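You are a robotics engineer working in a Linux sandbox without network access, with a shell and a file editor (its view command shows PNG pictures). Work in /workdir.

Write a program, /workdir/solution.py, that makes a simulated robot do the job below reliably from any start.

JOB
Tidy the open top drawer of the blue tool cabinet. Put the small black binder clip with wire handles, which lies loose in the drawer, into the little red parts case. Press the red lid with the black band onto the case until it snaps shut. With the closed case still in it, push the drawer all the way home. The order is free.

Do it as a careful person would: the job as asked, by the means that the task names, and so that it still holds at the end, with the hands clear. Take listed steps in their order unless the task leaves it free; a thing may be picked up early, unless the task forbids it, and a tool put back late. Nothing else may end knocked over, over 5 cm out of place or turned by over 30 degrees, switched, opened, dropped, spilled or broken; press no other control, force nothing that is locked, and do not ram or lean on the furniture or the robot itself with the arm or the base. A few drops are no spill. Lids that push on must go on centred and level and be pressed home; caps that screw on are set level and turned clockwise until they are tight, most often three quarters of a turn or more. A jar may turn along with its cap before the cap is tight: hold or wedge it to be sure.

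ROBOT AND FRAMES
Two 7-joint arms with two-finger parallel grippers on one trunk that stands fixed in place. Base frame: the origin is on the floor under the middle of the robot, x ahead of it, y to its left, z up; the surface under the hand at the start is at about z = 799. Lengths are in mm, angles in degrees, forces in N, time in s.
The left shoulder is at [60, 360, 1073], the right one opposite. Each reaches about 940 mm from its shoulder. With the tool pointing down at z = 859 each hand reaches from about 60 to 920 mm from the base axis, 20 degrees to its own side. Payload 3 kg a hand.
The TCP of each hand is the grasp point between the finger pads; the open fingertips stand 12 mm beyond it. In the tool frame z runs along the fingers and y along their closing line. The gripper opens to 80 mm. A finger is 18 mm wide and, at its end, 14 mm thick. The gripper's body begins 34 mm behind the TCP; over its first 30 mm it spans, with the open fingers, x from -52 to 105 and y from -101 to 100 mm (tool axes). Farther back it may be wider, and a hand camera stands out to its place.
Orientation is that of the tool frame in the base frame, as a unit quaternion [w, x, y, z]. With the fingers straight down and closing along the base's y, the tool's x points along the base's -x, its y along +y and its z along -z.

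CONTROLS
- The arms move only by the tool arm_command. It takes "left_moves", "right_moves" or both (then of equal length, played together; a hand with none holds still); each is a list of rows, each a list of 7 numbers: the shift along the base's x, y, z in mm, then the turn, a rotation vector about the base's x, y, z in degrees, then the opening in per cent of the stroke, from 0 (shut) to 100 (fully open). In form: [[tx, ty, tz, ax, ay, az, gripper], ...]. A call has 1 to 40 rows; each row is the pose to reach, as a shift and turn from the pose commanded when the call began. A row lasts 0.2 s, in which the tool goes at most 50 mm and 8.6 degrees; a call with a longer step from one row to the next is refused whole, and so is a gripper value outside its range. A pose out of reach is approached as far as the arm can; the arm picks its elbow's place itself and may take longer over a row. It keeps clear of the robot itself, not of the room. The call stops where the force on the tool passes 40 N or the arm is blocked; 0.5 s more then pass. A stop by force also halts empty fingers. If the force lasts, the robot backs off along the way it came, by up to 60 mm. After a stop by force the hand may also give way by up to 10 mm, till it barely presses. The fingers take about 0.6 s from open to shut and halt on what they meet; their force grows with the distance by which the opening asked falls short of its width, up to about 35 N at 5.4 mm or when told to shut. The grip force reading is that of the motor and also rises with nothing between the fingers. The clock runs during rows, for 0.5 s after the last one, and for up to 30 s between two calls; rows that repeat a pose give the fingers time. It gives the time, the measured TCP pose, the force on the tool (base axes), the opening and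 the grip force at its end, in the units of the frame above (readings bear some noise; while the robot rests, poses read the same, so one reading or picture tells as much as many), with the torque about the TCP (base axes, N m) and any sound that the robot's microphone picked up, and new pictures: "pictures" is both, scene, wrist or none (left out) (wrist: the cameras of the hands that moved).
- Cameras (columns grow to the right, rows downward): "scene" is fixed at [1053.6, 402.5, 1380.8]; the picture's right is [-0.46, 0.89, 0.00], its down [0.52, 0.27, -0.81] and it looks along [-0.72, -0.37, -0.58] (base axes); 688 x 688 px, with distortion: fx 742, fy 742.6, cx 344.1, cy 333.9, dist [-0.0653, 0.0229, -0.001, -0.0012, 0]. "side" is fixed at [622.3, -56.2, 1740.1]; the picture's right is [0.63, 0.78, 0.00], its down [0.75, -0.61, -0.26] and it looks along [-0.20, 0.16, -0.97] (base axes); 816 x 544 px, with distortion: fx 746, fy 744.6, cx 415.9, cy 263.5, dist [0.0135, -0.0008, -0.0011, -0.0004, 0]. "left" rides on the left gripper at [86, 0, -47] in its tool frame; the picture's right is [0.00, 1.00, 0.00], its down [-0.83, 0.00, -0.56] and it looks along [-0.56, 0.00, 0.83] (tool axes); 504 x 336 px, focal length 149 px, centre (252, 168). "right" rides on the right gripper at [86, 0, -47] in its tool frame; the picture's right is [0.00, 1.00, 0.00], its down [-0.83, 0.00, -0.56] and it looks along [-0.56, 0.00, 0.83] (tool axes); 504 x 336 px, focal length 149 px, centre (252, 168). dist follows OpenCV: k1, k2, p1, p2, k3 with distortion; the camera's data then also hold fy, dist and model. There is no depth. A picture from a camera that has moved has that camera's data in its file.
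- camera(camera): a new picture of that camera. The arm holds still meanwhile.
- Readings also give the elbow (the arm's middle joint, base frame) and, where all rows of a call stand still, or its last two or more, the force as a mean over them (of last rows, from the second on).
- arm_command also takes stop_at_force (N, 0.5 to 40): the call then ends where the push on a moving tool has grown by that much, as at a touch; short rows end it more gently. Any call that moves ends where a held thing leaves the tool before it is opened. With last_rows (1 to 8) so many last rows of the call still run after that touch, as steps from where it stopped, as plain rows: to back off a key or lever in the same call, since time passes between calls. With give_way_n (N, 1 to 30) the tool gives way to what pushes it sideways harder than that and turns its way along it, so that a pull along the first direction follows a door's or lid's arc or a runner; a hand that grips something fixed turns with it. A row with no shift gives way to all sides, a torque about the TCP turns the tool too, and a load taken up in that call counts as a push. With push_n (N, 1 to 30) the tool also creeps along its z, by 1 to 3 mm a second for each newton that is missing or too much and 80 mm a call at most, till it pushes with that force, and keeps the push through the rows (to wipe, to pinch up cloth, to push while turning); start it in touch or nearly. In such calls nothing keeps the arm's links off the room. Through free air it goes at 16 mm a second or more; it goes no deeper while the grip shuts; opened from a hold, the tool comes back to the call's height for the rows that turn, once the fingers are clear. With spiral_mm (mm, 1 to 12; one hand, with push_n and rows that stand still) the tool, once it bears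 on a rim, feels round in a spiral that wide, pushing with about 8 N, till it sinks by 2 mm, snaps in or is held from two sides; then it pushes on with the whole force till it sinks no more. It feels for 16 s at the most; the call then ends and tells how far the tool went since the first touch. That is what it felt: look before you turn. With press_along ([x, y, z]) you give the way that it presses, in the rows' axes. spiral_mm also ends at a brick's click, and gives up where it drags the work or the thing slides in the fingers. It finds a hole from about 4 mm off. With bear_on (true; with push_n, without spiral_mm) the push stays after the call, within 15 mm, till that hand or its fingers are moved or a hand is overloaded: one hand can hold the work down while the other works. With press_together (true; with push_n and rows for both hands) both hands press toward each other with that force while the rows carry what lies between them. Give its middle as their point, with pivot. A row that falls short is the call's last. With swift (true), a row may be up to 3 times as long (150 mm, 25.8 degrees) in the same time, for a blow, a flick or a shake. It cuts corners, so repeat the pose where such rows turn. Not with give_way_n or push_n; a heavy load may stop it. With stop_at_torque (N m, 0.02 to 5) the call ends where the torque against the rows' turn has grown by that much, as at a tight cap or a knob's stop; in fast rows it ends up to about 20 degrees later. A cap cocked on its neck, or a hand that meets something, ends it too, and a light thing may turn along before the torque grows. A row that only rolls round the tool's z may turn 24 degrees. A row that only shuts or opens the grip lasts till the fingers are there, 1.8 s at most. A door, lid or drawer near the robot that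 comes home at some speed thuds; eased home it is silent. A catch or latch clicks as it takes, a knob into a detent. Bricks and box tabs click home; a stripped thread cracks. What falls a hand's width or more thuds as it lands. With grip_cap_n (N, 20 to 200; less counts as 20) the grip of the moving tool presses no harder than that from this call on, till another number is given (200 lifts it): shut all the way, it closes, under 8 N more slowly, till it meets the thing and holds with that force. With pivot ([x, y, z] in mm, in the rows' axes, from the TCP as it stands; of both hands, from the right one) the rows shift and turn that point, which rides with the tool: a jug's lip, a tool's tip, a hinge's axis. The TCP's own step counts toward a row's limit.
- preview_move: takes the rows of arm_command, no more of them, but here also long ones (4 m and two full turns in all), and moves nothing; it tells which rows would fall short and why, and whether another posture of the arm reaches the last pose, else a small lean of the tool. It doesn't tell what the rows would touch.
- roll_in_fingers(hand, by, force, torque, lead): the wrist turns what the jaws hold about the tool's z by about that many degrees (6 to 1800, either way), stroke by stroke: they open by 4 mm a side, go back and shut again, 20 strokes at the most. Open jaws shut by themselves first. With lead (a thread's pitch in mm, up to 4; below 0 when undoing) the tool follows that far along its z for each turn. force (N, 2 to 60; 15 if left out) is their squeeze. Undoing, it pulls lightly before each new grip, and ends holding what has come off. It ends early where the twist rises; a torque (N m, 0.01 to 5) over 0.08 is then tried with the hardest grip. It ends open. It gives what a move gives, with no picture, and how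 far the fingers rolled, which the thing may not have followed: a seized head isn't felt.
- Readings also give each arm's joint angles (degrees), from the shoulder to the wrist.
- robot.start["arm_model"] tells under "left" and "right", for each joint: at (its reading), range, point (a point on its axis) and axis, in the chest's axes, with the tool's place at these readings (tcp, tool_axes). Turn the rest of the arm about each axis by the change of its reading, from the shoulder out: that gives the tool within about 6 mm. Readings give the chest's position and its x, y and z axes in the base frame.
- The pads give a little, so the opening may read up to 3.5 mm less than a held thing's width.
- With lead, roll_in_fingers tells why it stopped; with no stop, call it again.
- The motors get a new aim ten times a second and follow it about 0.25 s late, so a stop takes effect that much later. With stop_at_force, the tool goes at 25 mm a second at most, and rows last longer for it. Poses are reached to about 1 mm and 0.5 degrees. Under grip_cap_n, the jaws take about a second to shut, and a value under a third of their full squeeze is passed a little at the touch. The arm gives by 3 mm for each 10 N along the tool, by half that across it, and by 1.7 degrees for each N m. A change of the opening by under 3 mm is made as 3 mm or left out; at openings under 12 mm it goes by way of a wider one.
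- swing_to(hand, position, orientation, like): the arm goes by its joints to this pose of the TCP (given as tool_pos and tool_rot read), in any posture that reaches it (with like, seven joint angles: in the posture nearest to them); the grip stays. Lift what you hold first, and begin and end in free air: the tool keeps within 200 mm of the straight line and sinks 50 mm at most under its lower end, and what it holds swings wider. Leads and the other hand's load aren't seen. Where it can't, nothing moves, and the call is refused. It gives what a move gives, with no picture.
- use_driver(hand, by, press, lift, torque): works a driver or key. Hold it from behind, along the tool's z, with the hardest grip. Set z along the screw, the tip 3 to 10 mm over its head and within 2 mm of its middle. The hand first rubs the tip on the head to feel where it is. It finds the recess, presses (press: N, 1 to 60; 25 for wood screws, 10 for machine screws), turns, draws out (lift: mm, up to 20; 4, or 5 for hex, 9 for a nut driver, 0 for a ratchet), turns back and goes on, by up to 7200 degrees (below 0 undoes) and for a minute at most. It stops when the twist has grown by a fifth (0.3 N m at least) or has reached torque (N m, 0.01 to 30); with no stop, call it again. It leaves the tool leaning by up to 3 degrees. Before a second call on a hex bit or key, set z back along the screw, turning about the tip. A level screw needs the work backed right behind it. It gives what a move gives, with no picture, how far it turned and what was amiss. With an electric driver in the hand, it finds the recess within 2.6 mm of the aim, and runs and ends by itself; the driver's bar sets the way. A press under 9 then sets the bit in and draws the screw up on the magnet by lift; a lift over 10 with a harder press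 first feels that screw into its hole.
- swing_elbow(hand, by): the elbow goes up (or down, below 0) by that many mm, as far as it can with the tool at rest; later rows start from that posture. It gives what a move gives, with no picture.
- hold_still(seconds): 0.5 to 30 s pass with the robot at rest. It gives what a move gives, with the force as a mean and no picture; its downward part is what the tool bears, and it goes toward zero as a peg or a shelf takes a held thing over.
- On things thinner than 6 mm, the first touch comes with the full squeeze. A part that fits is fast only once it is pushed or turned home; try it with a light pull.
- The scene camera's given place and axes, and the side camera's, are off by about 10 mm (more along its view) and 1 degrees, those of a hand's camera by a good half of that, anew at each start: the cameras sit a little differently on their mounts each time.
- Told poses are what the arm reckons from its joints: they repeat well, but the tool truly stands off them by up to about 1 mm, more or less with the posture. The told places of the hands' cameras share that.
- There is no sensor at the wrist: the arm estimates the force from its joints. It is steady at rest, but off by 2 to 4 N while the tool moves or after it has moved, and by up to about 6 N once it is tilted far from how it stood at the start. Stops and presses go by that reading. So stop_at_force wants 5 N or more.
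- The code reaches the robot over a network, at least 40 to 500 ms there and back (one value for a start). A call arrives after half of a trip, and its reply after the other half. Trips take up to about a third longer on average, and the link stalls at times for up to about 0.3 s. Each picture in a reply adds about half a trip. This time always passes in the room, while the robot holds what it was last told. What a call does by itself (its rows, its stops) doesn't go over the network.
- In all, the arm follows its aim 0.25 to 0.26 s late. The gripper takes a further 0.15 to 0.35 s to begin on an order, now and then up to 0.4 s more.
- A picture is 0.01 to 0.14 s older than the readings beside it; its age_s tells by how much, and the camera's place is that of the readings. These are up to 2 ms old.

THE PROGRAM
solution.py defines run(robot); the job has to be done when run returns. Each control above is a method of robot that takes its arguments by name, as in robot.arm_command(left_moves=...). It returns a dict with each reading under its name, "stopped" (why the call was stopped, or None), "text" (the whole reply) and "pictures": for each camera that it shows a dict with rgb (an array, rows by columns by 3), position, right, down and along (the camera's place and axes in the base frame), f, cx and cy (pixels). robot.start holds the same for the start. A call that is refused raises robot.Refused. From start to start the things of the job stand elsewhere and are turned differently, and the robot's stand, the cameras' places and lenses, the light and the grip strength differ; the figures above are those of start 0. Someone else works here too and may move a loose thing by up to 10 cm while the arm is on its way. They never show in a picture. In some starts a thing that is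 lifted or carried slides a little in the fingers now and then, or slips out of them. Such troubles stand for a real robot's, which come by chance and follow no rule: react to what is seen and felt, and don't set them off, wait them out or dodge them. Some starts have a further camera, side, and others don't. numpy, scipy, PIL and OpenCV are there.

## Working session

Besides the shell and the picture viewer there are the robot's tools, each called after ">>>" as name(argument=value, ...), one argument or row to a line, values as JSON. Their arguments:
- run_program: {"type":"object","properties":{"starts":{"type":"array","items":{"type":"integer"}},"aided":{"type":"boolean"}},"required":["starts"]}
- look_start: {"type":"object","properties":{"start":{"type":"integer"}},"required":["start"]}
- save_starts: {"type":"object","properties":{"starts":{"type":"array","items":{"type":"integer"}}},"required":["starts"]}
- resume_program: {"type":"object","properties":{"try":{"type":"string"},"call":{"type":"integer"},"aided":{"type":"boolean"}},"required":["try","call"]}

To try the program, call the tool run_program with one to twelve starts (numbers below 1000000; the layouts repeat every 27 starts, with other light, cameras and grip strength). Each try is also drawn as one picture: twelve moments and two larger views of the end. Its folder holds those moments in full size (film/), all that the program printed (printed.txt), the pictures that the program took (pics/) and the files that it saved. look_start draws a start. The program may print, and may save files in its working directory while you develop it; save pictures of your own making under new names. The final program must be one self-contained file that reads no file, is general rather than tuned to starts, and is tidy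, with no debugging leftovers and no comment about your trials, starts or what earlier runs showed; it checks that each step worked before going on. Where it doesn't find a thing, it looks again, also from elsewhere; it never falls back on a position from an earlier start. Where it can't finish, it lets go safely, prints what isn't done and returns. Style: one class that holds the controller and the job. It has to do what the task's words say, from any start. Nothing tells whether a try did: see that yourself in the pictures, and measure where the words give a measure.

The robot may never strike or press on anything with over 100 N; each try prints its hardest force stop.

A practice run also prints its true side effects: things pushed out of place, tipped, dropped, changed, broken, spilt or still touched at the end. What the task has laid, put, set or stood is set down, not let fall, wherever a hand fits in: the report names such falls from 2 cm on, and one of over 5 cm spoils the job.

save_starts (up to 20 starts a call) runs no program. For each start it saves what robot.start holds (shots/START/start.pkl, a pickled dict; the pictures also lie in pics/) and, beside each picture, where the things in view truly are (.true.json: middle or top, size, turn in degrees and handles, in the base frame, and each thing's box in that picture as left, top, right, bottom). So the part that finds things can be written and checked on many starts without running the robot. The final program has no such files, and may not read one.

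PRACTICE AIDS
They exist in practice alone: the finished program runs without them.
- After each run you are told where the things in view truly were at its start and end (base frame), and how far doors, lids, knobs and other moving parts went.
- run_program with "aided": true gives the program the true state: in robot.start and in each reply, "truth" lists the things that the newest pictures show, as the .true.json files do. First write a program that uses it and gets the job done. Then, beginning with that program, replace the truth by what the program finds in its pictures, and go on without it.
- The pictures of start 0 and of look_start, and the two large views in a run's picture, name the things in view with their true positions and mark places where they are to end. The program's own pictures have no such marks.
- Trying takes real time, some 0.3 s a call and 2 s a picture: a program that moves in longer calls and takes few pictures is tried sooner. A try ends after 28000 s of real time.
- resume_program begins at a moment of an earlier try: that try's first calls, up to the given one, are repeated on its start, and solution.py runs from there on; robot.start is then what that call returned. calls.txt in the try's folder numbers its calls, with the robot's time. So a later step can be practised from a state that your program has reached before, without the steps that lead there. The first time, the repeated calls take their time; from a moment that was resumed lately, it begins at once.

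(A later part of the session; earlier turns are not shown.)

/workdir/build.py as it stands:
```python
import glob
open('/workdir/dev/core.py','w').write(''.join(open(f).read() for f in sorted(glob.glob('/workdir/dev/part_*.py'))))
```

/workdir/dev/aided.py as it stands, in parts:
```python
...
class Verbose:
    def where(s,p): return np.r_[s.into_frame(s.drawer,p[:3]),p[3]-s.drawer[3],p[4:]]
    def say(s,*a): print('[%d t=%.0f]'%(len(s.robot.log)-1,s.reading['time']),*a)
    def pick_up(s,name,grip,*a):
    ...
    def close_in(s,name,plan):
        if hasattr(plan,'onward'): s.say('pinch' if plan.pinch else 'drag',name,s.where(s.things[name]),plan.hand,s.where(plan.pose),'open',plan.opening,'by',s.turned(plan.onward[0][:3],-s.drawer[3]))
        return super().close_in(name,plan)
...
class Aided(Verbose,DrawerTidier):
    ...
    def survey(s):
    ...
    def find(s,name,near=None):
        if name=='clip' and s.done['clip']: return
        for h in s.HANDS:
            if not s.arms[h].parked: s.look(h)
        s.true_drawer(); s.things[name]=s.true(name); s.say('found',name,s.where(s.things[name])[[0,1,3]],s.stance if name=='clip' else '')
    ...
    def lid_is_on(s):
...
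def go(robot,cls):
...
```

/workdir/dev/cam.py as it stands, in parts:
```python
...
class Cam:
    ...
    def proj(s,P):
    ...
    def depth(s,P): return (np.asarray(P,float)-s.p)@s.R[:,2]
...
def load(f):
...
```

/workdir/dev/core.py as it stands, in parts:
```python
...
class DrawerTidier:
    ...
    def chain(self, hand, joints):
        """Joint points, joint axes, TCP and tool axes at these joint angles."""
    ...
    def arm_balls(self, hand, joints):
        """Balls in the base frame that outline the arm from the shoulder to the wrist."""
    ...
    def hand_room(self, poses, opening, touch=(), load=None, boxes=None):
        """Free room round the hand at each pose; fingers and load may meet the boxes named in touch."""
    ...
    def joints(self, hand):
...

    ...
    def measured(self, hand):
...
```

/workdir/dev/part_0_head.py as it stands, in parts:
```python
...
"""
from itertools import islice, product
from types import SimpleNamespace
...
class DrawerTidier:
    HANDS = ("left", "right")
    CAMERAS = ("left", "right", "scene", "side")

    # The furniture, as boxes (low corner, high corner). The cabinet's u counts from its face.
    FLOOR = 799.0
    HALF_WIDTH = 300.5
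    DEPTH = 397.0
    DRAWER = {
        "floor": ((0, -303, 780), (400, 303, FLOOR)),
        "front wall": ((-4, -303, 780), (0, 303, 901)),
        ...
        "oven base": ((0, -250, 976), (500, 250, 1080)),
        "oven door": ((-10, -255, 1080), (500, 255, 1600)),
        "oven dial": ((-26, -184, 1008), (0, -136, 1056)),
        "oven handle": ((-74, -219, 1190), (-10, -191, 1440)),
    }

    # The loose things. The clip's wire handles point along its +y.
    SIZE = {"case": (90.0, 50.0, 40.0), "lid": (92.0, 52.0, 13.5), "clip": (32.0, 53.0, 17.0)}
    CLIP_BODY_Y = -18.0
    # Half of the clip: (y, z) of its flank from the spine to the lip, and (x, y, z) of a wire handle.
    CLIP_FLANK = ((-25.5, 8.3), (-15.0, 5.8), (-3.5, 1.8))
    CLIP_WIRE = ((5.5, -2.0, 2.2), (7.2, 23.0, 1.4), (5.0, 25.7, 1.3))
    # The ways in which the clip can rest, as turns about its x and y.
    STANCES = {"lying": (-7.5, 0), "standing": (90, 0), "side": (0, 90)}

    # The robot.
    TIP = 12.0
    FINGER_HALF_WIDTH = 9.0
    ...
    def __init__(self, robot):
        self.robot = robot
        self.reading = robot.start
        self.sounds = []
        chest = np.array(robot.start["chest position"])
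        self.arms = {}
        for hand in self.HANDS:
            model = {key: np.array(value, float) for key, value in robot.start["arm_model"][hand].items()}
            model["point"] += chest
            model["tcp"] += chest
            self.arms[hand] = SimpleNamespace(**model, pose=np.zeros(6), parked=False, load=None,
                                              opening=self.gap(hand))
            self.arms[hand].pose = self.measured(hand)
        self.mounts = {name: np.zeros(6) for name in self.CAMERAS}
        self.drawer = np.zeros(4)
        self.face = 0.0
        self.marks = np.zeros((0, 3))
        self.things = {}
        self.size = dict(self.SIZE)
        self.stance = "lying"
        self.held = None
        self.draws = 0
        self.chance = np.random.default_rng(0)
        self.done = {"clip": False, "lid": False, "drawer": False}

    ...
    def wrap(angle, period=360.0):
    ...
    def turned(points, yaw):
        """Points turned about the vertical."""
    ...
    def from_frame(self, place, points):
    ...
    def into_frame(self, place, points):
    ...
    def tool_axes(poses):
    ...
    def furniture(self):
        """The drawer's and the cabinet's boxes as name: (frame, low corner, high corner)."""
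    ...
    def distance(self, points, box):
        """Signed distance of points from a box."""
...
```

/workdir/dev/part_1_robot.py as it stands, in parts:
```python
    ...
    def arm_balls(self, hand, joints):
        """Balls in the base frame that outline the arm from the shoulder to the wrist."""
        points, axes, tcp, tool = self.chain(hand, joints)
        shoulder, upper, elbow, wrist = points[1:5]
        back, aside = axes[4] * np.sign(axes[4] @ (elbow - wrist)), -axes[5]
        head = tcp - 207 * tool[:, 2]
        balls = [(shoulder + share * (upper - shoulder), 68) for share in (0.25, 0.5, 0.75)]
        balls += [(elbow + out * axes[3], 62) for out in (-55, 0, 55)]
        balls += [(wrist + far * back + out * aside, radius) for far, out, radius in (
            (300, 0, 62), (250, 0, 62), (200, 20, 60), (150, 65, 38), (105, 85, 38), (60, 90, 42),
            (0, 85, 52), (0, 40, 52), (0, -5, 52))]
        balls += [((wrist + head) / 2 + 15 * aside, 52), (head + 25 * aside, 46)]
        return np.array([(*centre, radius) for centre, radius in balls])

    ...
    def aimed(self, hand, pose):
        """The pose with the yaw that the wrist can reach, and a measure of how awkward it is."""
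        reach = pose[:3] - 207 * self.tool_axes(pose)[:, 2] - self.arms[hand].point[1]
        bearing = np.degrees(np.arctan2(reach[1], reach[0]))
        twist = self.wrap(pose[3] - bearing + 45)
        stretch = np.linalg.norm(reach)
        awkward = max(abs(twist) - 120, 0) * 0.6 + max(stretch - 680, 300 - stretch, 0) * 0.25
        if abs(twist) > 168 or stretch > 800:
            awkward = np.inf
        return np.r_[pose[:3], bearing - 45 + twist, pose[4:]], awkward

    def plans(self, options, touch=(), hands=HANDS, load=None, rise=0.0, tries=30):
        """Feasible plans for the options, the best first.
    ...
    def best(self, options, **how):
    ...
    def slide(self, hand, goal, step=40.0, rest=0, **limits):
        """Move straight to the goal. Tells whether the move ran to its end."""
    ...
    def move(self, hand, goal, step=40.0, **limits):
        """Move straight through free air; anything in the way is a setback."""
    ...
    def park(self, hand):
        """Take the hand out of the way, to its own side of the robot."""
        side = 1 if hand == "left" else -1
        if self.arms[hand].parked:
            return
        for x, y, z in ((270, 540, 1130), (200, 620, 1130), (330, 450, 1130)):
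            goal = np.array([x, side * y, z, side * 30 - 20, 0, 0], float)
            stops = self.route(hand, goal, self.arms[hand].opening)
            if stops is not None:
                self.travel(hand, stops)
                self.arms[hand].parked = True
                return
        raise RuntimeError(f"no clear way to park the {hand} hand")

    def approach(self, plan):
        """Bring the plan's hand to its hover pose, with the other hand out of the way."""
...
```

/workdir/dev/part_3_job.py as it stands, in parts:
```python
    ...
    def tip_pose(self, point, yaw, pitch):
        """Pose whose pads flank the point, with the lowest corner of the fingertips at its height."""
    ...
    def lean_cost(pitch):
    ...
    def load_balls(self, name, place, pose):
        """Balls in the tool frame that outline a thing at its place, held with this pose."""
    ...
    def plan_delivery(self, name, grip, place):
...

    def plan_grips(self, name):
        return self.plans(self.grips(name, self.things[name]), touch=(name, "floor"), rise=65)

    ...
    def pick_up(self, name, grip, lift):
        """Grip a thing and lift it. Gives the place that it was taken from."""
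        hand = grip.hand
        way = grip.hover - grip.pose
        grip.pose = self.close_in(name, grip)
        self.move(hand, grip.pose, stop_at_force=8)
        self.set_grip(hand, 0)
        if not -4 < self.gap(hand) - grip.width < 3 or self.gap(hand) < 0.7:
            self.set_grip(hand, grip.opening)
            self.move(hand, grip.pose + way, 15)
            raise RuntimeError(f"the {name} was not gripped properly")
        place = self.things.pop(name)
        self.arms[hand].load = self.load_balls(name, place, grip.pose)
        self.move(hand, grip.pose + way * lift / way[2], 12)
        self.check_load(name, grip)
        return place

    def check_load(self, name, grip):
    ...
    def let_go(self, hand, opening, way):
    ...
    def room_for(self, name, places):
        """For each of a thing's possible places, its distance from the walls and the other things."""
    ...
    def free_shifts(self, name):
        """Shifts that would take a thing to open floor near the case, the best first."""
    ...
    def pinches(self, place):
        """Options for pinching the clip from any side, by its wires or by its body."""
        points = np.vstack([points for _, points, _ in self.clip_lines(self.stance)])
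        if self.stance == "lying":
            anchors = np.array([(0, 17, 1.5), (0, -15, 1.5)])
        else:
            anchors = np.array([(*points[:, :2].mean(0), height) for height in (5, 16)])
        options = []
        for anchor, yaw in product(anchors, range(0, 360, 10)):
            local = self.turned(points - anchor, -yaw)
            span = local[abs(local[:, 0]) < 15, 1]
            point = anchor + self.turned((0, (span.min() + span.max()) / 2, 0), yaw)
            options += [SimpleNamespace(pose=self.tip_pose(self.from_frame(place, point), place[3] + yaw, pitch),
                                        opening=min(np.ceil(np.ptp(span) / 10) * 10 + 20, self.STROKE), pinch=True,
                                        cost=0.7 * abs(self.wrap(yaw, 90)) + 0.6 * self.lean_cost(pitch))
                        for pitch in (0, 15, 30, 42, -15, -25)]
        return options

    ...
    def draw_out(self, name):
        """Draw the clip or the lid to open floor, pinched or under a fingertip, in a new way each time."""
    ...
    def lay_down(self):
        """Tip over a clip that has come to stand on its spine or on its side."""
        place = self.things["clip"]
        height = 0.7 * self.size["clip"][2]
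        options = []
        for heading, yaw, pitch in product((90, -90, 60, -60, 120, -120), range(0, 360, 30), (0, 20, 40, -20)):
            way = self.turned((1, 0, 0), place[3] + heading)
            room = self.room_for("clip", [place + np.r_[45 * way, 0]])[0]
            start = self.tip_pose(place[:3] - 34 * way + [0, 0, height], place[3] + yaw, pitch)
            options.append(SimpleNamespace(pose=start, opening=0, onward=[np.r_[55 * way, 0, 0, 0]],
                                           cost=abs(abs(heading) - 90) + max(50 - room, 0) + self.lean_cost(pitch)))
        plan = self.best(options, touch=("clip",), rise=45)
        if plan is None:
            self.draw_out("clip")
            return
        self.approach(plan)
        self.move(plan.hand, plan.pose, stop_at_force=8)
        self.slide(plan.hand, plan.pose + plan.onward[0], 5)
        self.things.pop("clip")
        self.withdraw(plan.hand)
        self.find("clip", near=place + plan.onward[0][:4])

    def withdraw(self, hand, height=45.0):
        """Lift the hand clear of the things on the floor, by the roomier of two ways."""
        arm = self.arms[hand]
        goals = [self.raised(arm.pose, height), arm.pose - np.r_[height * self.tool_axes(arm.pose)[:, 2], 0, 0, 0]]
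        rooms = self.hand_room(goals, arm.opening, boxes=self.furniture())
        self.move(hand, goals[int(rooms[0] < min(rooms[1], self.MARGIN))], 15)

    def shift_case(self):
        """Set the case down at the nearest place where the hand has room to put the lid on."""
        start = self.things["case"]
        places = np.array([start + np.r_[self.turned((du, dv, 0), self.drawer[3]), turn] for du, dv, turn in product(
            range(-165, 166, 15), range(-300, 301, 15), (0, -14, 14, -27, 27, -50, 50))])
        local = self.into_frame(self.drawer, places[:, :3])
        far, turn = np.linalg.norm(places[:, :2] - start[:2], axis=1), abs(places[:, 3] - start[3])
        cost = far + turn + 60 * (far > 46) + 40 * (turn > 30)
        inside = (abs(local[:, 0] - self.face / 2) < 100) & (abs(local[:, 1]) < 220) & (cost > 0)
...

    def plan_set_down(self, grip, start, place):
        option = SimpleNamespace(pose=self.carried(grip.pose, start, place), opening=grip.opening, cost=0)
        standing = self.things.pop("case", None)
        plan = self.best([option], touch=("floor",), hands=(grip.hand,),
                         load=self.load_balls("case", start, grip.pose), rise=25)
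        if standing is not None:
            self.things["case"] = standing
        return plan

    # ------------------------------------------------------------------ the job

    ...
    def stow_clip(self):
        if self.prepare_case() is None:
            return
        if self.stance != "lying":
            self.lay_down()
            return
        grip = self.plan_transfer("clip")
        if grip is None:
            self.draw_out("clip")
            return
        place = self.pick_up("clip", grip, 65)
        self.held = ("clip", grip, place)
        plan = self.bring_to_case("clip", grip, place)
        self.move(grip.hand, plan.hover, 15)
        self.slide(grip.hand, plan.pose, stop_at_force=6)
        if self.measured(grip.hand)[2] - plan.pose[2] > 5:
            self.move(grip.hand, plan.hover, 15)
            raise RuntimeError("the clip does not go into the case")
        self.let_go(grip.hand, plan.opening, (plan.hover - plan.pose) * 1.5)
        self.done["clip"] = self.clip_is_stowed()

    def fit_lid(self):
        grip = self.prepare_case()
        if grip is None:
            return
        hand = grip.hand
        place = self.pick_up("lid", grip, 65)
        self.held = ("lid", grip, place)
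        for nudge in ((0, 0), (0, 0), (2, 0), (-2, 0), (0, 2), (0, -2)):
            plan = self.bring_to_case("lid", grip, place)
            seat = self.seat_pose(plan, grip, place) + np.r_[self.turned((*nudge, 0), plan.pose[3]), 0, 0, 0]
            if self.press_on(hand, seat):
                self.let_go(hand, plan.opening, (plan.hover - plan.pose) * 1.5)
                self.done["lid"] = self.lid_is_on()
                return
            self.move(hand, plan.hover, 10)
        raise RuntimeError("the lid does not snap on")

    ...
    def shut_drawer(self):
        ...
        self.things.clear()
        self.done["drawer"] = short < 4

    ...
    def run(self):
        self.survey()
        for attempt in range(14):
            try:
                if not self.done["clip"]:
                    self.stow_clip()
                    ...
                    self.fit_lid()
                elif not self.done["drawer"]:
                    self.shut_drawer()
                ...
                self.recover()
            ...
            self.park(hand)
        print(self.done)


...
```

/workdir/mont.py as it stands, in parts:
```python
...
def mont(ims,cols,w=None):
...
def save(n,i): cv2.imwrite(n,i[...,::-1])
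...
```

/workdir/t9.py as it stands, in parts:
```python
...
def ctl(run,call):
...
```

```bash
cd /workdir && cat > t12.py <<'E'
from t9 import *
run,hand=sys.argv[1:3]
for call in map(int,sys.argv[3:]):
    c=ctl(run,call); j=c.joints(hand); B=c.arm_balls(hand,j)
    print(call,j,c.where(c.measured(hand)),c.face, 'handroom',c.hand_room(c.measured(hand),c.gap(hand),('floor',),boxes=c.furniture()))
    P,A,tcp,tool=c.chain(hand,j)
    R=[]
    for i,b in enumerate(B):
        d={n:c.distance(b[:3],x)-b[3] for n,x in c.furniture().items()}; n=min(d,key=d.get); R.append((round(d[n],1),i,c.into_frame(c.drawer,b[:3]),b[3],n))
    for r in sorted(R,key=lambda r:r[0])[:3]: print('    ',*r)
    print('    wrist',c.into_frame(c.drawer,P[4]),'elbow',c.into_frame(c.drawer,P[3]),'ax5',c.turned(A[5],-c.drawer[3]).round(2).tolist())
E
python3 t12.py 011_start10 right 30 31 32 33 34; python3 t7.py 011_start10 71 73 left | cut -c1-200; python3 t12.py 011_start10 left 73;  tail -3 runs/011_start15/calls.txt; python3 t12.py 011_start15 right 99;python3 t12.py 011_start15 left 99
```

```text
30 [ 46.3  42.   -3.6 104.4 -32.6  12.   51.9] [264.8 186.9 814.9  22.9 -25.1  -0. ] 311.5 handroom [15.4]
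     17.4 12 [ 242.1   44.6 1007.5] 52.0 oven base
     41.1 11 [ 221.1   21.7 1059. ] 42.0 oven door
     57.7 13 [201.8  57.6 992.4] 52.0 oven base
    wrist [165.9  69.3 979.1] elbow [ -45.9 -116.6 1252.7] ax5 [-0.9, 0.29, -0.33]
31 [ 46.3  42.   -3.6 104.4 -32.6  12.   51.9] [264.8 186.8 815.   22.9 -25.1  -0. ] 311.5 handroom [15.5]
     17.4 12 [ 242.1   44.6 1007.5] 52.0 oven base
     41.1 11 [ 221.1   21.7 1059. ] 42.0 oven door
     57.7 13 [201.8  57.6 992.4] 52.0 oven base
    wrist [165.9  69.3 979.1] elbow [ -45.9 -116.6 1252.7] ax5 [-0.9, 0.29, -0.33]
32 [ 58.6  31.5 -17.1 125.5 -40.3   1.   63. ] [197.2 122.  817.8  22.9 -25.1  -0. ] 319.2 handroom [18.3]
     73.4 14 [108.5   2.1 986.4] 52.0 panel
     75.9 12 [ 191.3   -7.3 1020.5] 52.0 oven base
     94.9 11 [ 172.4  -18.8 1076.5] 42.0 oven door
    wrist [113.1   1.5 988.3] elbow [ -88.1 -124.5 1301.2] ax5 [-0.92, 0.1, -0.38]
33 [ 58.8  31.5 -17.2 125.5 -40.3   1.   63.1] [196.4 122.1 817.6  22.9 -25.1  -0. ] 319.8 handroom [18.1]
     73.0 14 [107.9   2.7 986.5] 52.0 panel
     77.1 12 [ 190.7   -6.5 1020.7] 52.0 oven base
     96.1 11 [ 171.8  -18.  1076.7] 42.0 oven door
    wrist [112.5   2.2 988.4] elbow [ -88.7 -124.1 1301.2] ax5 [-0.92, 0.1, -0.38]
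34 [ 54.9  24.4 -12.5 127.6 -37.9   6.4  58.6] [197.2 122.5 862.5  22.9 -25.1  -0.1] 319.9 handroom [63.]
     74.6 12 [ 184.7  -12.1 1061.5] 52.0 oven door
     92.6 14 [ 102.4    4.  1028.8] 52.0 panel
     102.6 11 [ 165.3  -29.3 1115.8] 42.0 oven door
    wrist [ 107.     3.1 1030.7] elbow [ -97.1 -153.5 1327.5] ax5 [-0.91, 0.18, -0.36]
71 arm_command {'right_moves': (24, [-237.6, -476.8, 232.0, 0.2, 11.9, -100.6, 80.0])} 
    -> [ 270.1  539.7 1130.1] F [-0.3  0.5 -1.7] w 79.9  | [513.0, -58.0, 811.0] -38.0 0 [803.0, 820.0]
72 arm_command {'left_moves': (11, [39.0, -420.0, 0.0, 0.0, 0.0, 0.0, 0.0])} 
    -> [ 308.2  120.  1129.8] F [-1.5  2.9 -2.2] w 0.0  | [513.0, -58.0, 811.0] -38.0 0 [803.0, 820.0]
73 arm_command {'left_moves': (10, [-105.0, -330.0, -159.0, 2.8, -31.9, -9.7, 0.0])} 
    -> [ 212.  -184.3  983.5] F [ 0.   3.7 -1.6] w 0.0  | [513.0, -58.0, 811.0] -38.0 0 [803.0, 820.0]
73 [-21.3 -48.8  96.4 124.7  27.5  46.2  62.4] [ -77.  -134.3  983.5    0.9  -29.2    0.4] 319.9 handroom [47.6]
     216.3 15 [-207.8 -105.3 1147.7] 52.0 handle
     217.2 14 [-210.9  -57.1 1146.6] 52.0 handle
     220.8 16 [-197.  -148.7 1153.1] 46.0 handle
    wrist [-214.7  -59.4 1144.4] elbow [-426.5  244.8 1274.2] ax5 [0.77, 0.47, 0.44]
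97 157.1 s arm_command
98 159.3 s arm_command
99 160.7 s arm_command
99 [-90.7 -35.6 126.2 113.2   9.3  42.6  79.7] [-124.    -0.4  921.     0.4  -21.8    0.1] -18.5 handroom [58.7]
     38.1 11 [-156.  -143.5 1178.7] 42.0 oven handle
     49.2 10 [-177.8 -172.8 1205.5] 38.0 oven handle
     57.1 12 [-137.6 -102.4 1138.7] 52.0 oven door
    wrist [-215.3  -87.5 1107.7] elbow [-339.3 -405.7 1301.6] ax5 [-0.91, 0.18, -0.36]
99 [-61.  -55.6  15.4 153.8  12.5  81.  -44.3] [-718.9  171.6 1130.    54.8    0.2    0.2] -18.5 handroom [999.]
     457.7 3 [-606.2 -297.9 1305.1] 62.0 oven handle
     502.1 6 [-656.6 -207.4 1383.6] 62.0 oven handle
     504.0 9 [-616.1  -50.8 1359.8] 38.0 oven handle
    wrist [-703.9   85.2 1336.8] elbow [-659.4 -304.6 1317.2] ax5 [-0.99, -0.16, 0.01]
```

```bash
cd /workdir && ls runs/011_start10/film; sed -n 28,36p runs/011_start10/calls.txt; python3 - <<'E'
import pickle
L=pickle.load(open('/workdir/runs/011_start10/log.pkl','rb'))
for i in (32,33): print(L[i][2]['text'][:1200]); print()
print(L[0][2]['arm_model']['right'])
E
```

```text
00_0s.png
01_16s.png
02_24s.png
03_43s.png
04_59s.png
05_71s.png
06_84s.png
07_97s.png
08_109s.png
09_133s.png
10_152s.png
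11_165s.png
28 54.5 s arm_command
29 54.9 s camera
30 57.2 s arm_command
31 59.3 s arm_command
32 62.4 s arm_command
33 64.3 s arm_command
34 65.8 s arm_command
35 66.3 s camera
36 70.6 s arm_command
time: 62.4
left_tool_pos: [270.1, 539.7, 1130.1]
left_tool_rot: [0.0, -0.087, 0.996, 0.001]
left_contact_force: [-1.4, 0.6, -0.4]
left_ft_torque: [-0.08, -0.11, 0.02]
left_grip_width: 79.9
left_gripper_force: 0.0
left_joint angles: [-16.9, -56.3, -17.6, 153.7, -14.9, 81.6, -14.6]
left_elbow: [-157.0, 319.8, 1314.0]
right_tool_pos: [487.2, 72.0, 817.8]
right_tool_rot: [0.213, -0.194, 0.957, 0.043]
right_contact_force: [0.3, 1.4, 1.6]
right_ft_torque: [-0.06, 0.06, -0.06]
right_grip_width: 53.5
right_gripper_force: 21.0
right_joint angles: [58.6, 31.5, -17.1, 125.5, -40.3, 1.0, 63.0]
right_elbow: [201.9, -174.0, 1300.9]
right joints allow a turn about the tool's z of: [140.0, -290.0]
the right forearm leant on something, up to 10 N
chest position: [0.1, -0.2, 1073.0]
chest axes: [[1.0, 0.0, -0.0001], [0.0, 1.0, 0.0001], [0.0001, -0.0001, 1.0]]

time: 64.3
left_tool_pos: [270.0, 539.7, 1130.1]
left_tool_rot: [0.0, -0.087, 0.996, 0.002]
left_contact_force: [-1.4, 0.7, -0.4]
left_mean force: [-1.4, 0.7, -0.41]
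left_ft_torque: [-0.07, -0.11, 0.03]
left_grip_width: 79.9
left_gripper_force: 0.1
left_joint angles: [-16.9, -56.3, -17.6, 153.7, -14.9, 81.6, -14.6]
left_elbow: [-157.0, 319.8, 1314.0]
right_tool_pos: [486.4, 72.1, 817.6]
right_tool_rot: [0.213, -0.194, 0.957, 0.043]
right_contact_force: [0.5, 1.3, 1.9]
right_mean force: [0.42, 1.32, 1.81]
right_ft_torque: [-0.04, 0.11, -0.05]
right_grip_width: 79.9
right_gripper_force: 0.1
right_joint angles: [58.8, 31.5, -17.2, 125.5, -40.3, 1.0, 63.1]
right_elbow: [201.2, -173.9, 1301.0]
right joints allow a turn about the tool's z of: [140.0, -290.0]
the right forearm leant on something, up to 6 N
chest position: [0.1, -0.2, 1073.0]
chest axes: [[1.0, 0.0, -0.0001], [0.0, 1.0, 0.0001], [0.0001, -0.0001, 1.0]]

{'at': [14.63, -26.95, 6.45, 135.97, 3.08, 70.92, 19.3], 'range': [[-164.0, 164.0], [-99.0, 99.0], [-164.0, 164.0], [6.0, 174.0], [-164.0, 164.0], [-33.0, 179.0], [-209.0, 119.0]], 'point': [[60.0, -360.0, 0.0], [60.0, -360.0, 0.0], [-78.6, -396.2, 281.7], [-10.2, -368.7, 318.8], [356.1, -235.3, 270.8], [356.1, -235.3, 270.8], [439.0, -206.2, 163.7]], 'axis': [[0.0, 0.0, 1.0], [-0.2525, 0.9676, 0.0], [-0.4385, -0.1144, 0.8914], [-0.3478, 0.9362, -0.0509], [0.8913, 0.3133, -0.3279], [-0.3317, 0.9434, -0.0002], [-0.0009, -0.0005, -1.0]], 'slides': [False, False, False, False, False, False, False], 'tcp': [438.9, -206.2, 63.7], 'tool_axes': [[-1.0, -0.0013, 0.0009], [-0.0013, 1.0, -0.0005], [-0.0009, -0.0005, -1.0]]}
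```

```bash
cd /workdir && python3 - <<'E'
from mont import *
ims=[cv2.imread(f'runs/011_start10/film/{n}.png')[...,::-1] for n in('04_59s','05_71s')]
print(ims[0].shape); save('viz/a.png',mont(ims,2,640))
E
```

```text
(400, 640, 3)
```

View /workdir/viz/a.png

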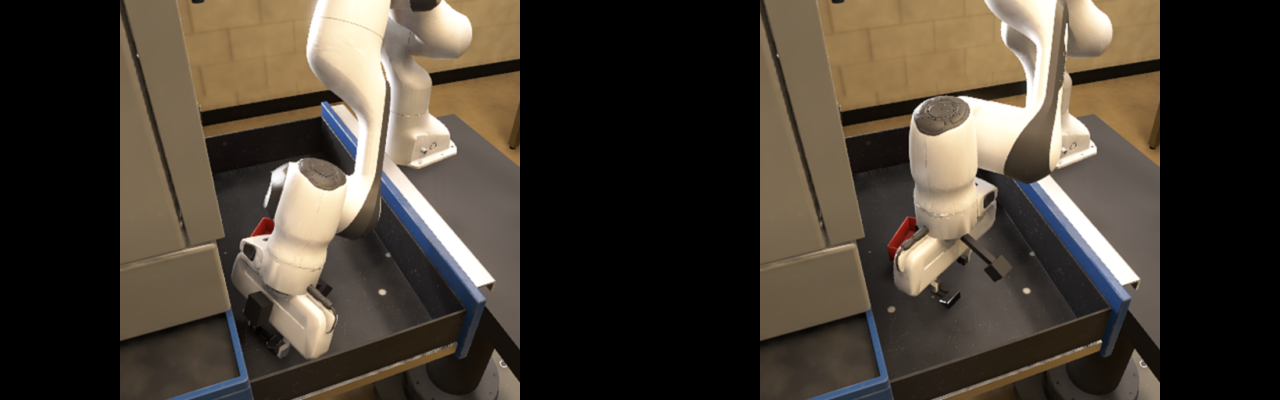

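```bash
cd /workdir && cat > t13.py <<'E'
from t9 import *
from cam import Cam
from mont import *
o=[]
for s,cn in((10,'scene'),(10,'side'),(3,'scene'),(3,'side'),(7,'scene'),(7,'side')):
    r=R(); r.start=pickle.load(open(f'shots/{s}/start.pkl','rb')); r.T={}; r.log=[0]; c=Aided(r)
    print(s,[np.round(c.arms[h].axis[5],2).tolist() for h in c.HANDS])
    p=r.start['pictures'][cn]; cam=Cam(p); im=p['rgb'].copy()
    for h in c.HANDS:
        for b in c.arm_balls(h,c.joints(h))[6:]:
            d=cam.depth(b[:3])
            if d>80: cv2.circle(im,tuple(int(x) for x in np.clip(cam.proj(b[:3]),-3000,3000)),int(b[3]*cam.f[0]/d),(255,0,0) if h=='left' else (0,255,0),1)
    o.append(im)
save('viz/a.png',mont(o,3,480))
E
python3 t13.py
```

```text
10 [[0.46, 0.89, 0.0], [-0.33, 0.94, -0.0]]
10 [[0.46, 0.89, 0.0], [-0.33, 0.94, -0.0]]
3 [[0.14, 0.99, 0.0], [-0.47, 0.88, -0.0]]
3 [[0.14, 0.99, 0.0], [-0.47, 0.88, -0.0]]
7 [[0.2, 0.98, 0.0], [-0.44, 0.9, -0.0]]
7 [[0.2, 0.98, 0.0], [-0.44, 0.9, -0.0]]
```

View /workdir/viz/a.png

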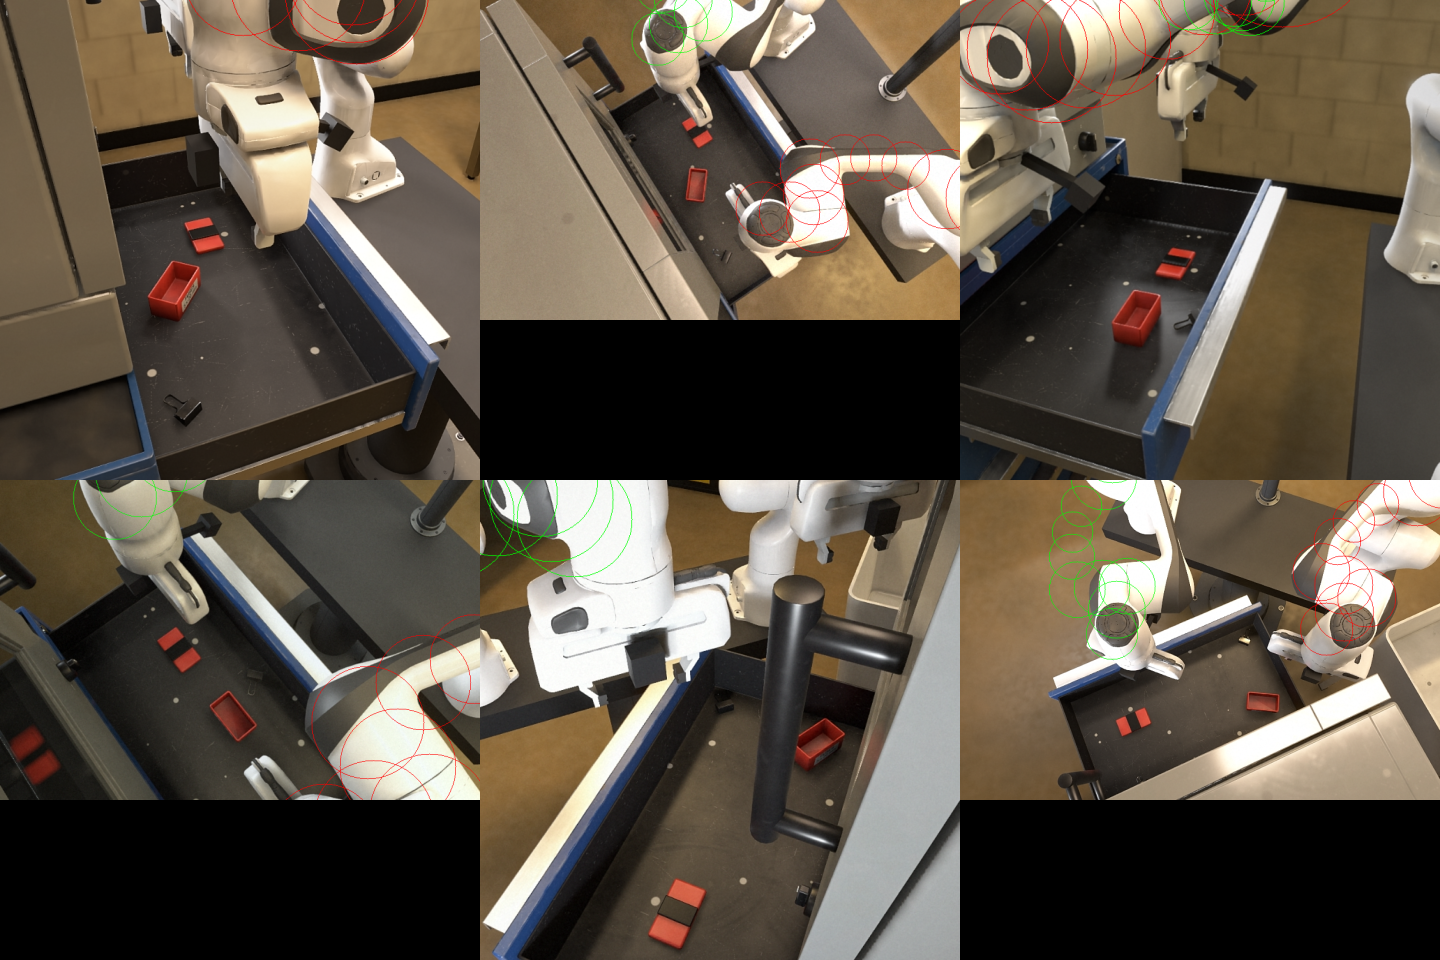

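```bash
cd /workdir && python3 - <<'E'
s=open('dev/part_1_robot.py').read()
s=s.replace("back, aside = axes[4] * np.sign(axes[4] @ (elbow - wrist)), -axes[5]","back, aside = axes[4] * np.sign(axes[4] @ (elbow - wrist)), -self.SIDE[hand] * axes[5]")
s=s.replace('''        reach = pose[:3] - 207 * self.tool_axes(pose)[:, 2] - self.arms[hand].point[1]
''','''        head, shoulder = pose[:3] - 207 * self.tool_axes(pose)[:, 2], self.arms[hand].point[1]
        reach = head - shoulder
''').replace('''        if abs(twist) > 168 or stretch > 800:''','''        if abs(twist) > 168 or stretch > 800 or np.linalg.norm(head - shoulder * (1, -1, 1)) < 280:''')
s=s.replace('''        side = 1 if hand == "left" else -1
        if self.arms[hand].parked:
            return
        for x, y, z in ((270, 540, 1130), (200, 620, 1130), (330, 450, 1130)):
            goal = np.array([x, side * y, z, side * 30 - 20, 0, 0], float)
''','''        side = self.SIDE[hand]
        if self.arms[hand].parked:
            return
        for (x, y, z), turn in product(((270, 540, 1130), (200, 620, 1130), (330, 450, 1130)), (0, -60, 60)):
            goal = np.array([x, side * y, z, side * 30 - 20 + turn, 0, 0], float)
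''')
open('dev/part_1_robot.py','w').write(s)
s=open('dev/part_0_head.py').read()
s=s.replace('''    CAMERAS =''','''    SIDE = {"left": 1, "right": -1}
    CAMERAS =''').replace('''        self.held = None
''','''        self.held = None
        self.case_home = None
''').replace('''self.done = {"clip": False, "lid": False, "drawer": False}''','''self.done = {"clip": False, "lid": False, "case": False, "drawer": False}''')
open('dev/part_0_head.py','w').write(s)
s=open('dev/part_2_see.py').read()
s=s.replace('side = 1 if hand == "left" else -1','side = self.SIDE[hand]')
open('dev/part_2_see.py','w').write(s)

s=open('dev/part_3_job.py').read()
s=s.replace('''        if self.stance == "lying":
            anchors = np.array([(0, 17, 1.5), (0, -15, 1.5)])
        else:
            anchors = np.array([(*points[:, :2].mean(0), height) for height in (5, 16)])
''','''        anchors = np.array([(0, 0, 34), (0, 0, 2)] if self.stance == "standing" else [(0, 17, 1.5), (0, -15, 1.5)])
''')
a=s.index("        plan = self.best(options, touch=(\"clip\",), rise=45)"); b=s.index("    def withdraw(")
s=s[:a]+'''        plan = self.best(options, touch=("clip",), rise=45)
        if plan is None:
            self.draw_out("clip")
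        else:
            self.stroke("clip", plan)

    def stroke(self, name, plan):
        """Lower the fingertips beside or into a thing, move it along with them and find it again."""
        pose, way = self.close_in(name, plan), plan.onward[0]
        self.move(plan.hand, pose, stop_at_force=8)
        self.slide(plan.hand, pose + way, 6)
        self.slide(plan.hand, self.arms[plan.hand].pose - 7 * way / np.linalg.norm(way))
        place = self.things.pop(name)
        self.withdraw(plan.hand)
        self.find(name, near=place + 0.8 * way[:4])

'''+s[b:]
a=s.index("    def shift_case(self):"); b=s.index("    def plan_set_down(")
s=s[:a]+'''    def roomy_places(self):
        """Places for the case at which the lid can be put on, those nearest to its home first."""
        home = self.home_of_case()
        places = np.array([home + np.r_[self.turned((du, dv, 0), self.drawer[3]), turn] for du, dv, turn in product(
            range(-168, 169, 12), range(-240, 241, 12), (0, -10, 10, -20, 20))])
        u, v, _ = self.into_frame(self.drawer, places[:, :3]).T
        cost = np.linalg.norm(places[:, :2] - home[:2], axis=1) + 1.2 * abs(places[:, 3] - home[3])
        inside = (abs(u - self.face / 2) < 105) & (abs(v) < 230)
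        places = places[inside][np.argsort(cost[inside])]
        places = places[self.room_for("case", places) > 24]
        grips = [grip for hand in self.HANDS for grip in islice(self.plan_grips("lid", (hand,)), 2)]
        tried = []
        for place in places:
            if len(tried) < 25 and all(abs(place - other).max() > 18 for other in tried):
                hands = self.hands_with_room(place)
                tried += [place] if hands else []
                with self.supposing("case", place):
                    fits = any(self.plan_delivery("lid", grip, self.things["lid"]) for grip in grips if grip.hand in hands)
                if fits:
                    yield place

    def hands_with_room(self, case):
        """The hands that would have ample room and reach over the case at this place."""
        top = self.from_frame(case, (0, 0, self.SIZE["case"][2] + 3))
        poses = np.array([self.tip_pose(top, case[3] + flip, pitch) for flip in (0, 180) for pitch in (0, 10)])
        roomy = poses[self.hand_room(poses, 66, boxes=self.furniture()) > 12]
        return [hand for hand in self.HANDS if any(self.aimed(hand, pose)[1] < 20 for pose in roomy)]

    def shift_case(self):
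        """Set the case down where the lid can be put on; if it cannot be gripped, hook it out first."""
        start = self.things["case"]
        grips = list(islice(self.plan_grips("case"), 5))
        for place in islice(self.roomy_places(), 5 if grips else 0):
            place[3] = start[3] + self.wrap(place[3] - start[3], 180)
            for grip in grips:
                if self.plan_set_down(grip, start, place):
                    start = self.pick_up("case", grip, 22)
                    plan = self.plan_set_down(grip, start, place)
                    if plan is None:
                        raise RuntimeError("there is no way to set the case down")
                    self.approach(plan)
                    self.check_load("case", grip)
                    self.slide(grip.hand, plan.pose, stop_at_force=6)
                    self.let_go(grip.hand, grip.opening, (plan.hover - plan.pose) * 2)
                    self.find("case", near=place)
                    return
        self.hook_case()

    def hook_case(self):
        """Draw the case toward open floor with the shut fingertips inside it."""
        case = self.things["case"]
        for shift in self.free_shifts("case")[:16:2]:
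            way = np.r_[shift * (min(np.linalg.norm(shift), 50) + 18) / np.linalg.norm(shift), 0, 0, 0]
            options = [SimpleNamespace(pose=self.tip_pose(self.from_frame(case, (x, 0, 26)), self.drawer[3] + yaw, pitch),
                                       opening=0, onward=[way], cost=abs(x) + self.lean_cost(pitch))
                       for x, yaw, pitch in product((0, -20, 20), range(0, 360, 15), (0, 15, 30, -15))]
            plan = self.best(options, touch=("case",), rise=45, tries=12)
            if plan is not None:
                self.stroke("case", plan)
                return
        raise RuntimeError("there is no way to move the case to a place with more room")

    def home_of_case(self):
        return np.r_[self.from_frame(self.drawer, self.case_home[:3]), self.drawer[3] + self.case_home[3]]

    def return_case(self):
        """Push the shut case back toward where it stood at first, square on one of its sides."""
        case, home = self.things["case"], self.home_of_case()
        gap = home[:3] - self.turned((self.JOLT, 0, 0), self.drawer[3]) - case[:3]
        twist = self.wrap(home[3] - case[3], 180)
        self.done["case"] = bool(np.linalg.norm(gap) < 35 and abs(twist) < 24)
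        if self.done["case"]:
            return
        options = []
        for quarter, share in product(range(4), (1.0, 0.7, 0.4)):
            heading = case[3] + np.clip(twist, -25, 25) + 90 * quarter
            ahead, aside, _ = self.turned(gap, -heading)
            ahead = max(share * ahead - 8, 10)
            shift = self.turned((ahead, np.clip(aside, -0.25 * ahead, 0.25 * ahead), 0), heading)
            if self.room_for("case", [case + np.r_[shift, twist]])[0] < 4:
                continue
            corners = np.array(list(product((-45, 45), (-25, 25), [0])))
            behind = self.turned(corners, case[3] - heading)[:, 0].min() - 26
            start = case[:3] + self.turned((behind, 0, 4), heading)
            way = np.r_[shift + self.turned((13, 0, 0), heading), 0, 0, 0]
            options += [SimpleNamespace(pose=self.tip_pose(start, heading + flip, pitch), opening=40 if quarter % 2 else 14,
                                        onward=[way], cost=2 * np.linalg.norm(gap - shift) + abs(pitch) / 3)
                        for flip, pitch in ((0, -15), (0, -22), (180, 15), (180, 28), (180, 40))]
        plan = self.best(options, touch=("case", "floor"), rise=62)
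        if plan is None:
            raise RuntimeError("the case cannot be pushed back to its place")
        self.stroke("case", plan)

'''+s[b:]
a=s.index("        standing = self.things.pop(\"case\", None)"); b=s.index("    # ------------------------------------------------------------------ the job")
s=s[:a]+'''        with self.supposing("case", None):
            return self.best([option], touch=("floor",), hands=(grip.hand,),
                             load=self.load_balls("case", start, grip.pose), rise=22)

    @contextmanager
    def supposing(self, name, place):
        """Plan for a while as if a thing stood at another place, or were away."""
        things = self.things
        self.things = {key: value for key, value in (things | {name: place}).items() if value is not None}
        try:
            yield
        finally:
            self.things = things

'''+s[b:]
s=s.replace('''    def plan_grips(self, name):
        return self.plans(self.grips(name, self.things[name]), touch=(name, "floor"), rise=65)''','''    def plan_grips(self, name, hands=HANDS):
        return self.plans(self.grips(name, self.things[name]), touch=(name, "floor"), hands=hands, rise=65)''')
s=s.replace("    def plan_grips(self, name, hands=HANDS):","    def plan_grips(self, name, hands=HANDS):")
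s=s.replace('''        place = self.things.pop(name)
        self.arms[hand].load = self.load_balls(name, place, grip.pose)
''','''        place = self.things.pop(name)
        self.held = (name, grip, place)
        self.arms[hand].load = self.load_balls(name, place, grip.pose)
''').replace('''        self.held = ("clip", grip, place)
''','').replace('''        self.held = ("lid", grip, place)
''','')
s=s.replace('''                elif not self.done["drawer"]:''','''                elif not self.done["case"]:
                    self.return_case()
                elif not self.done["drawer"]:''').replace("for attempt in range(14):","for _ in range(24):")
s=s.replace('''        self.survey()
''','''        self.survey()
        case = self.things["case"]
        self.case_home = np.r_[self.into_frame(self.drawer, case[:3]), case[3] - self.drawer[3]]
''')
s=s.replace('''                self.done["lid"] = self.lid_is_on()
''','''                self.size["case"] = (*self.SIZE["lid"][:2], self.SIZE["case"][2] + self.SIZE["lid"][2])
                self.done["lid"] = self.lid_is_on()
''')
s=s.replace('''        for hand in self.HANDS:
            self.park(hand)
        print(self.done)''','''        print(self.done)''')
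s=s.replace("short < 4","bool(short < 4)")
open('dev/part_3_job.py','w').write(s)
s=open('dev/part_0_head.py').read()
s=s.replace("from itertools","from contextlib import contextmanager\nfrom itertools").replace('''    CLIP_BODY_Y = -18.0
''','''    JOLT = 8.0  # how far loose things slide on as the drawer shuts itself
    CLIP_BODY_Y = -18.0
''')
open('dev/part_0_head.py','w').write(s)
s=open('dev/aided.py').read()
s=s.replace("        if hasattr(plan,'onward'): s.say('pinch' if plan.pinch else 'drag',name","        if hasattr(plan,'onward'): s.say({True:'pinch',False:'drag',None:'stroke'}[getattr(plan,'pinch',None)],name")
s=s.replace("if name=='clip' and s.done['clip']: return","if name!='case' and s.done[name]: return")
open('dev/aided.py','w').write(s)
E
python3 build.py; cat > solution.py <<'E'
import sys; sys.path.insert(0,'/workdir/dev')
import aided
def run(robot): aided.go(robot,aided.Aided)
E
cat > show.sh <<'E'
#!/bin/bash
for d in runs/$1_start*; do echo "== $d"; grep -v "press\|views\|heard\|in hand\|found lid\|over case\|\] shut" $d/log.txt | sed 's/  */ /g; s/ 799\.//' | cut -c1-${3:-150} | head -${2:-22}; done
E
chmod +x show.sh
```

```text
(no output)
```

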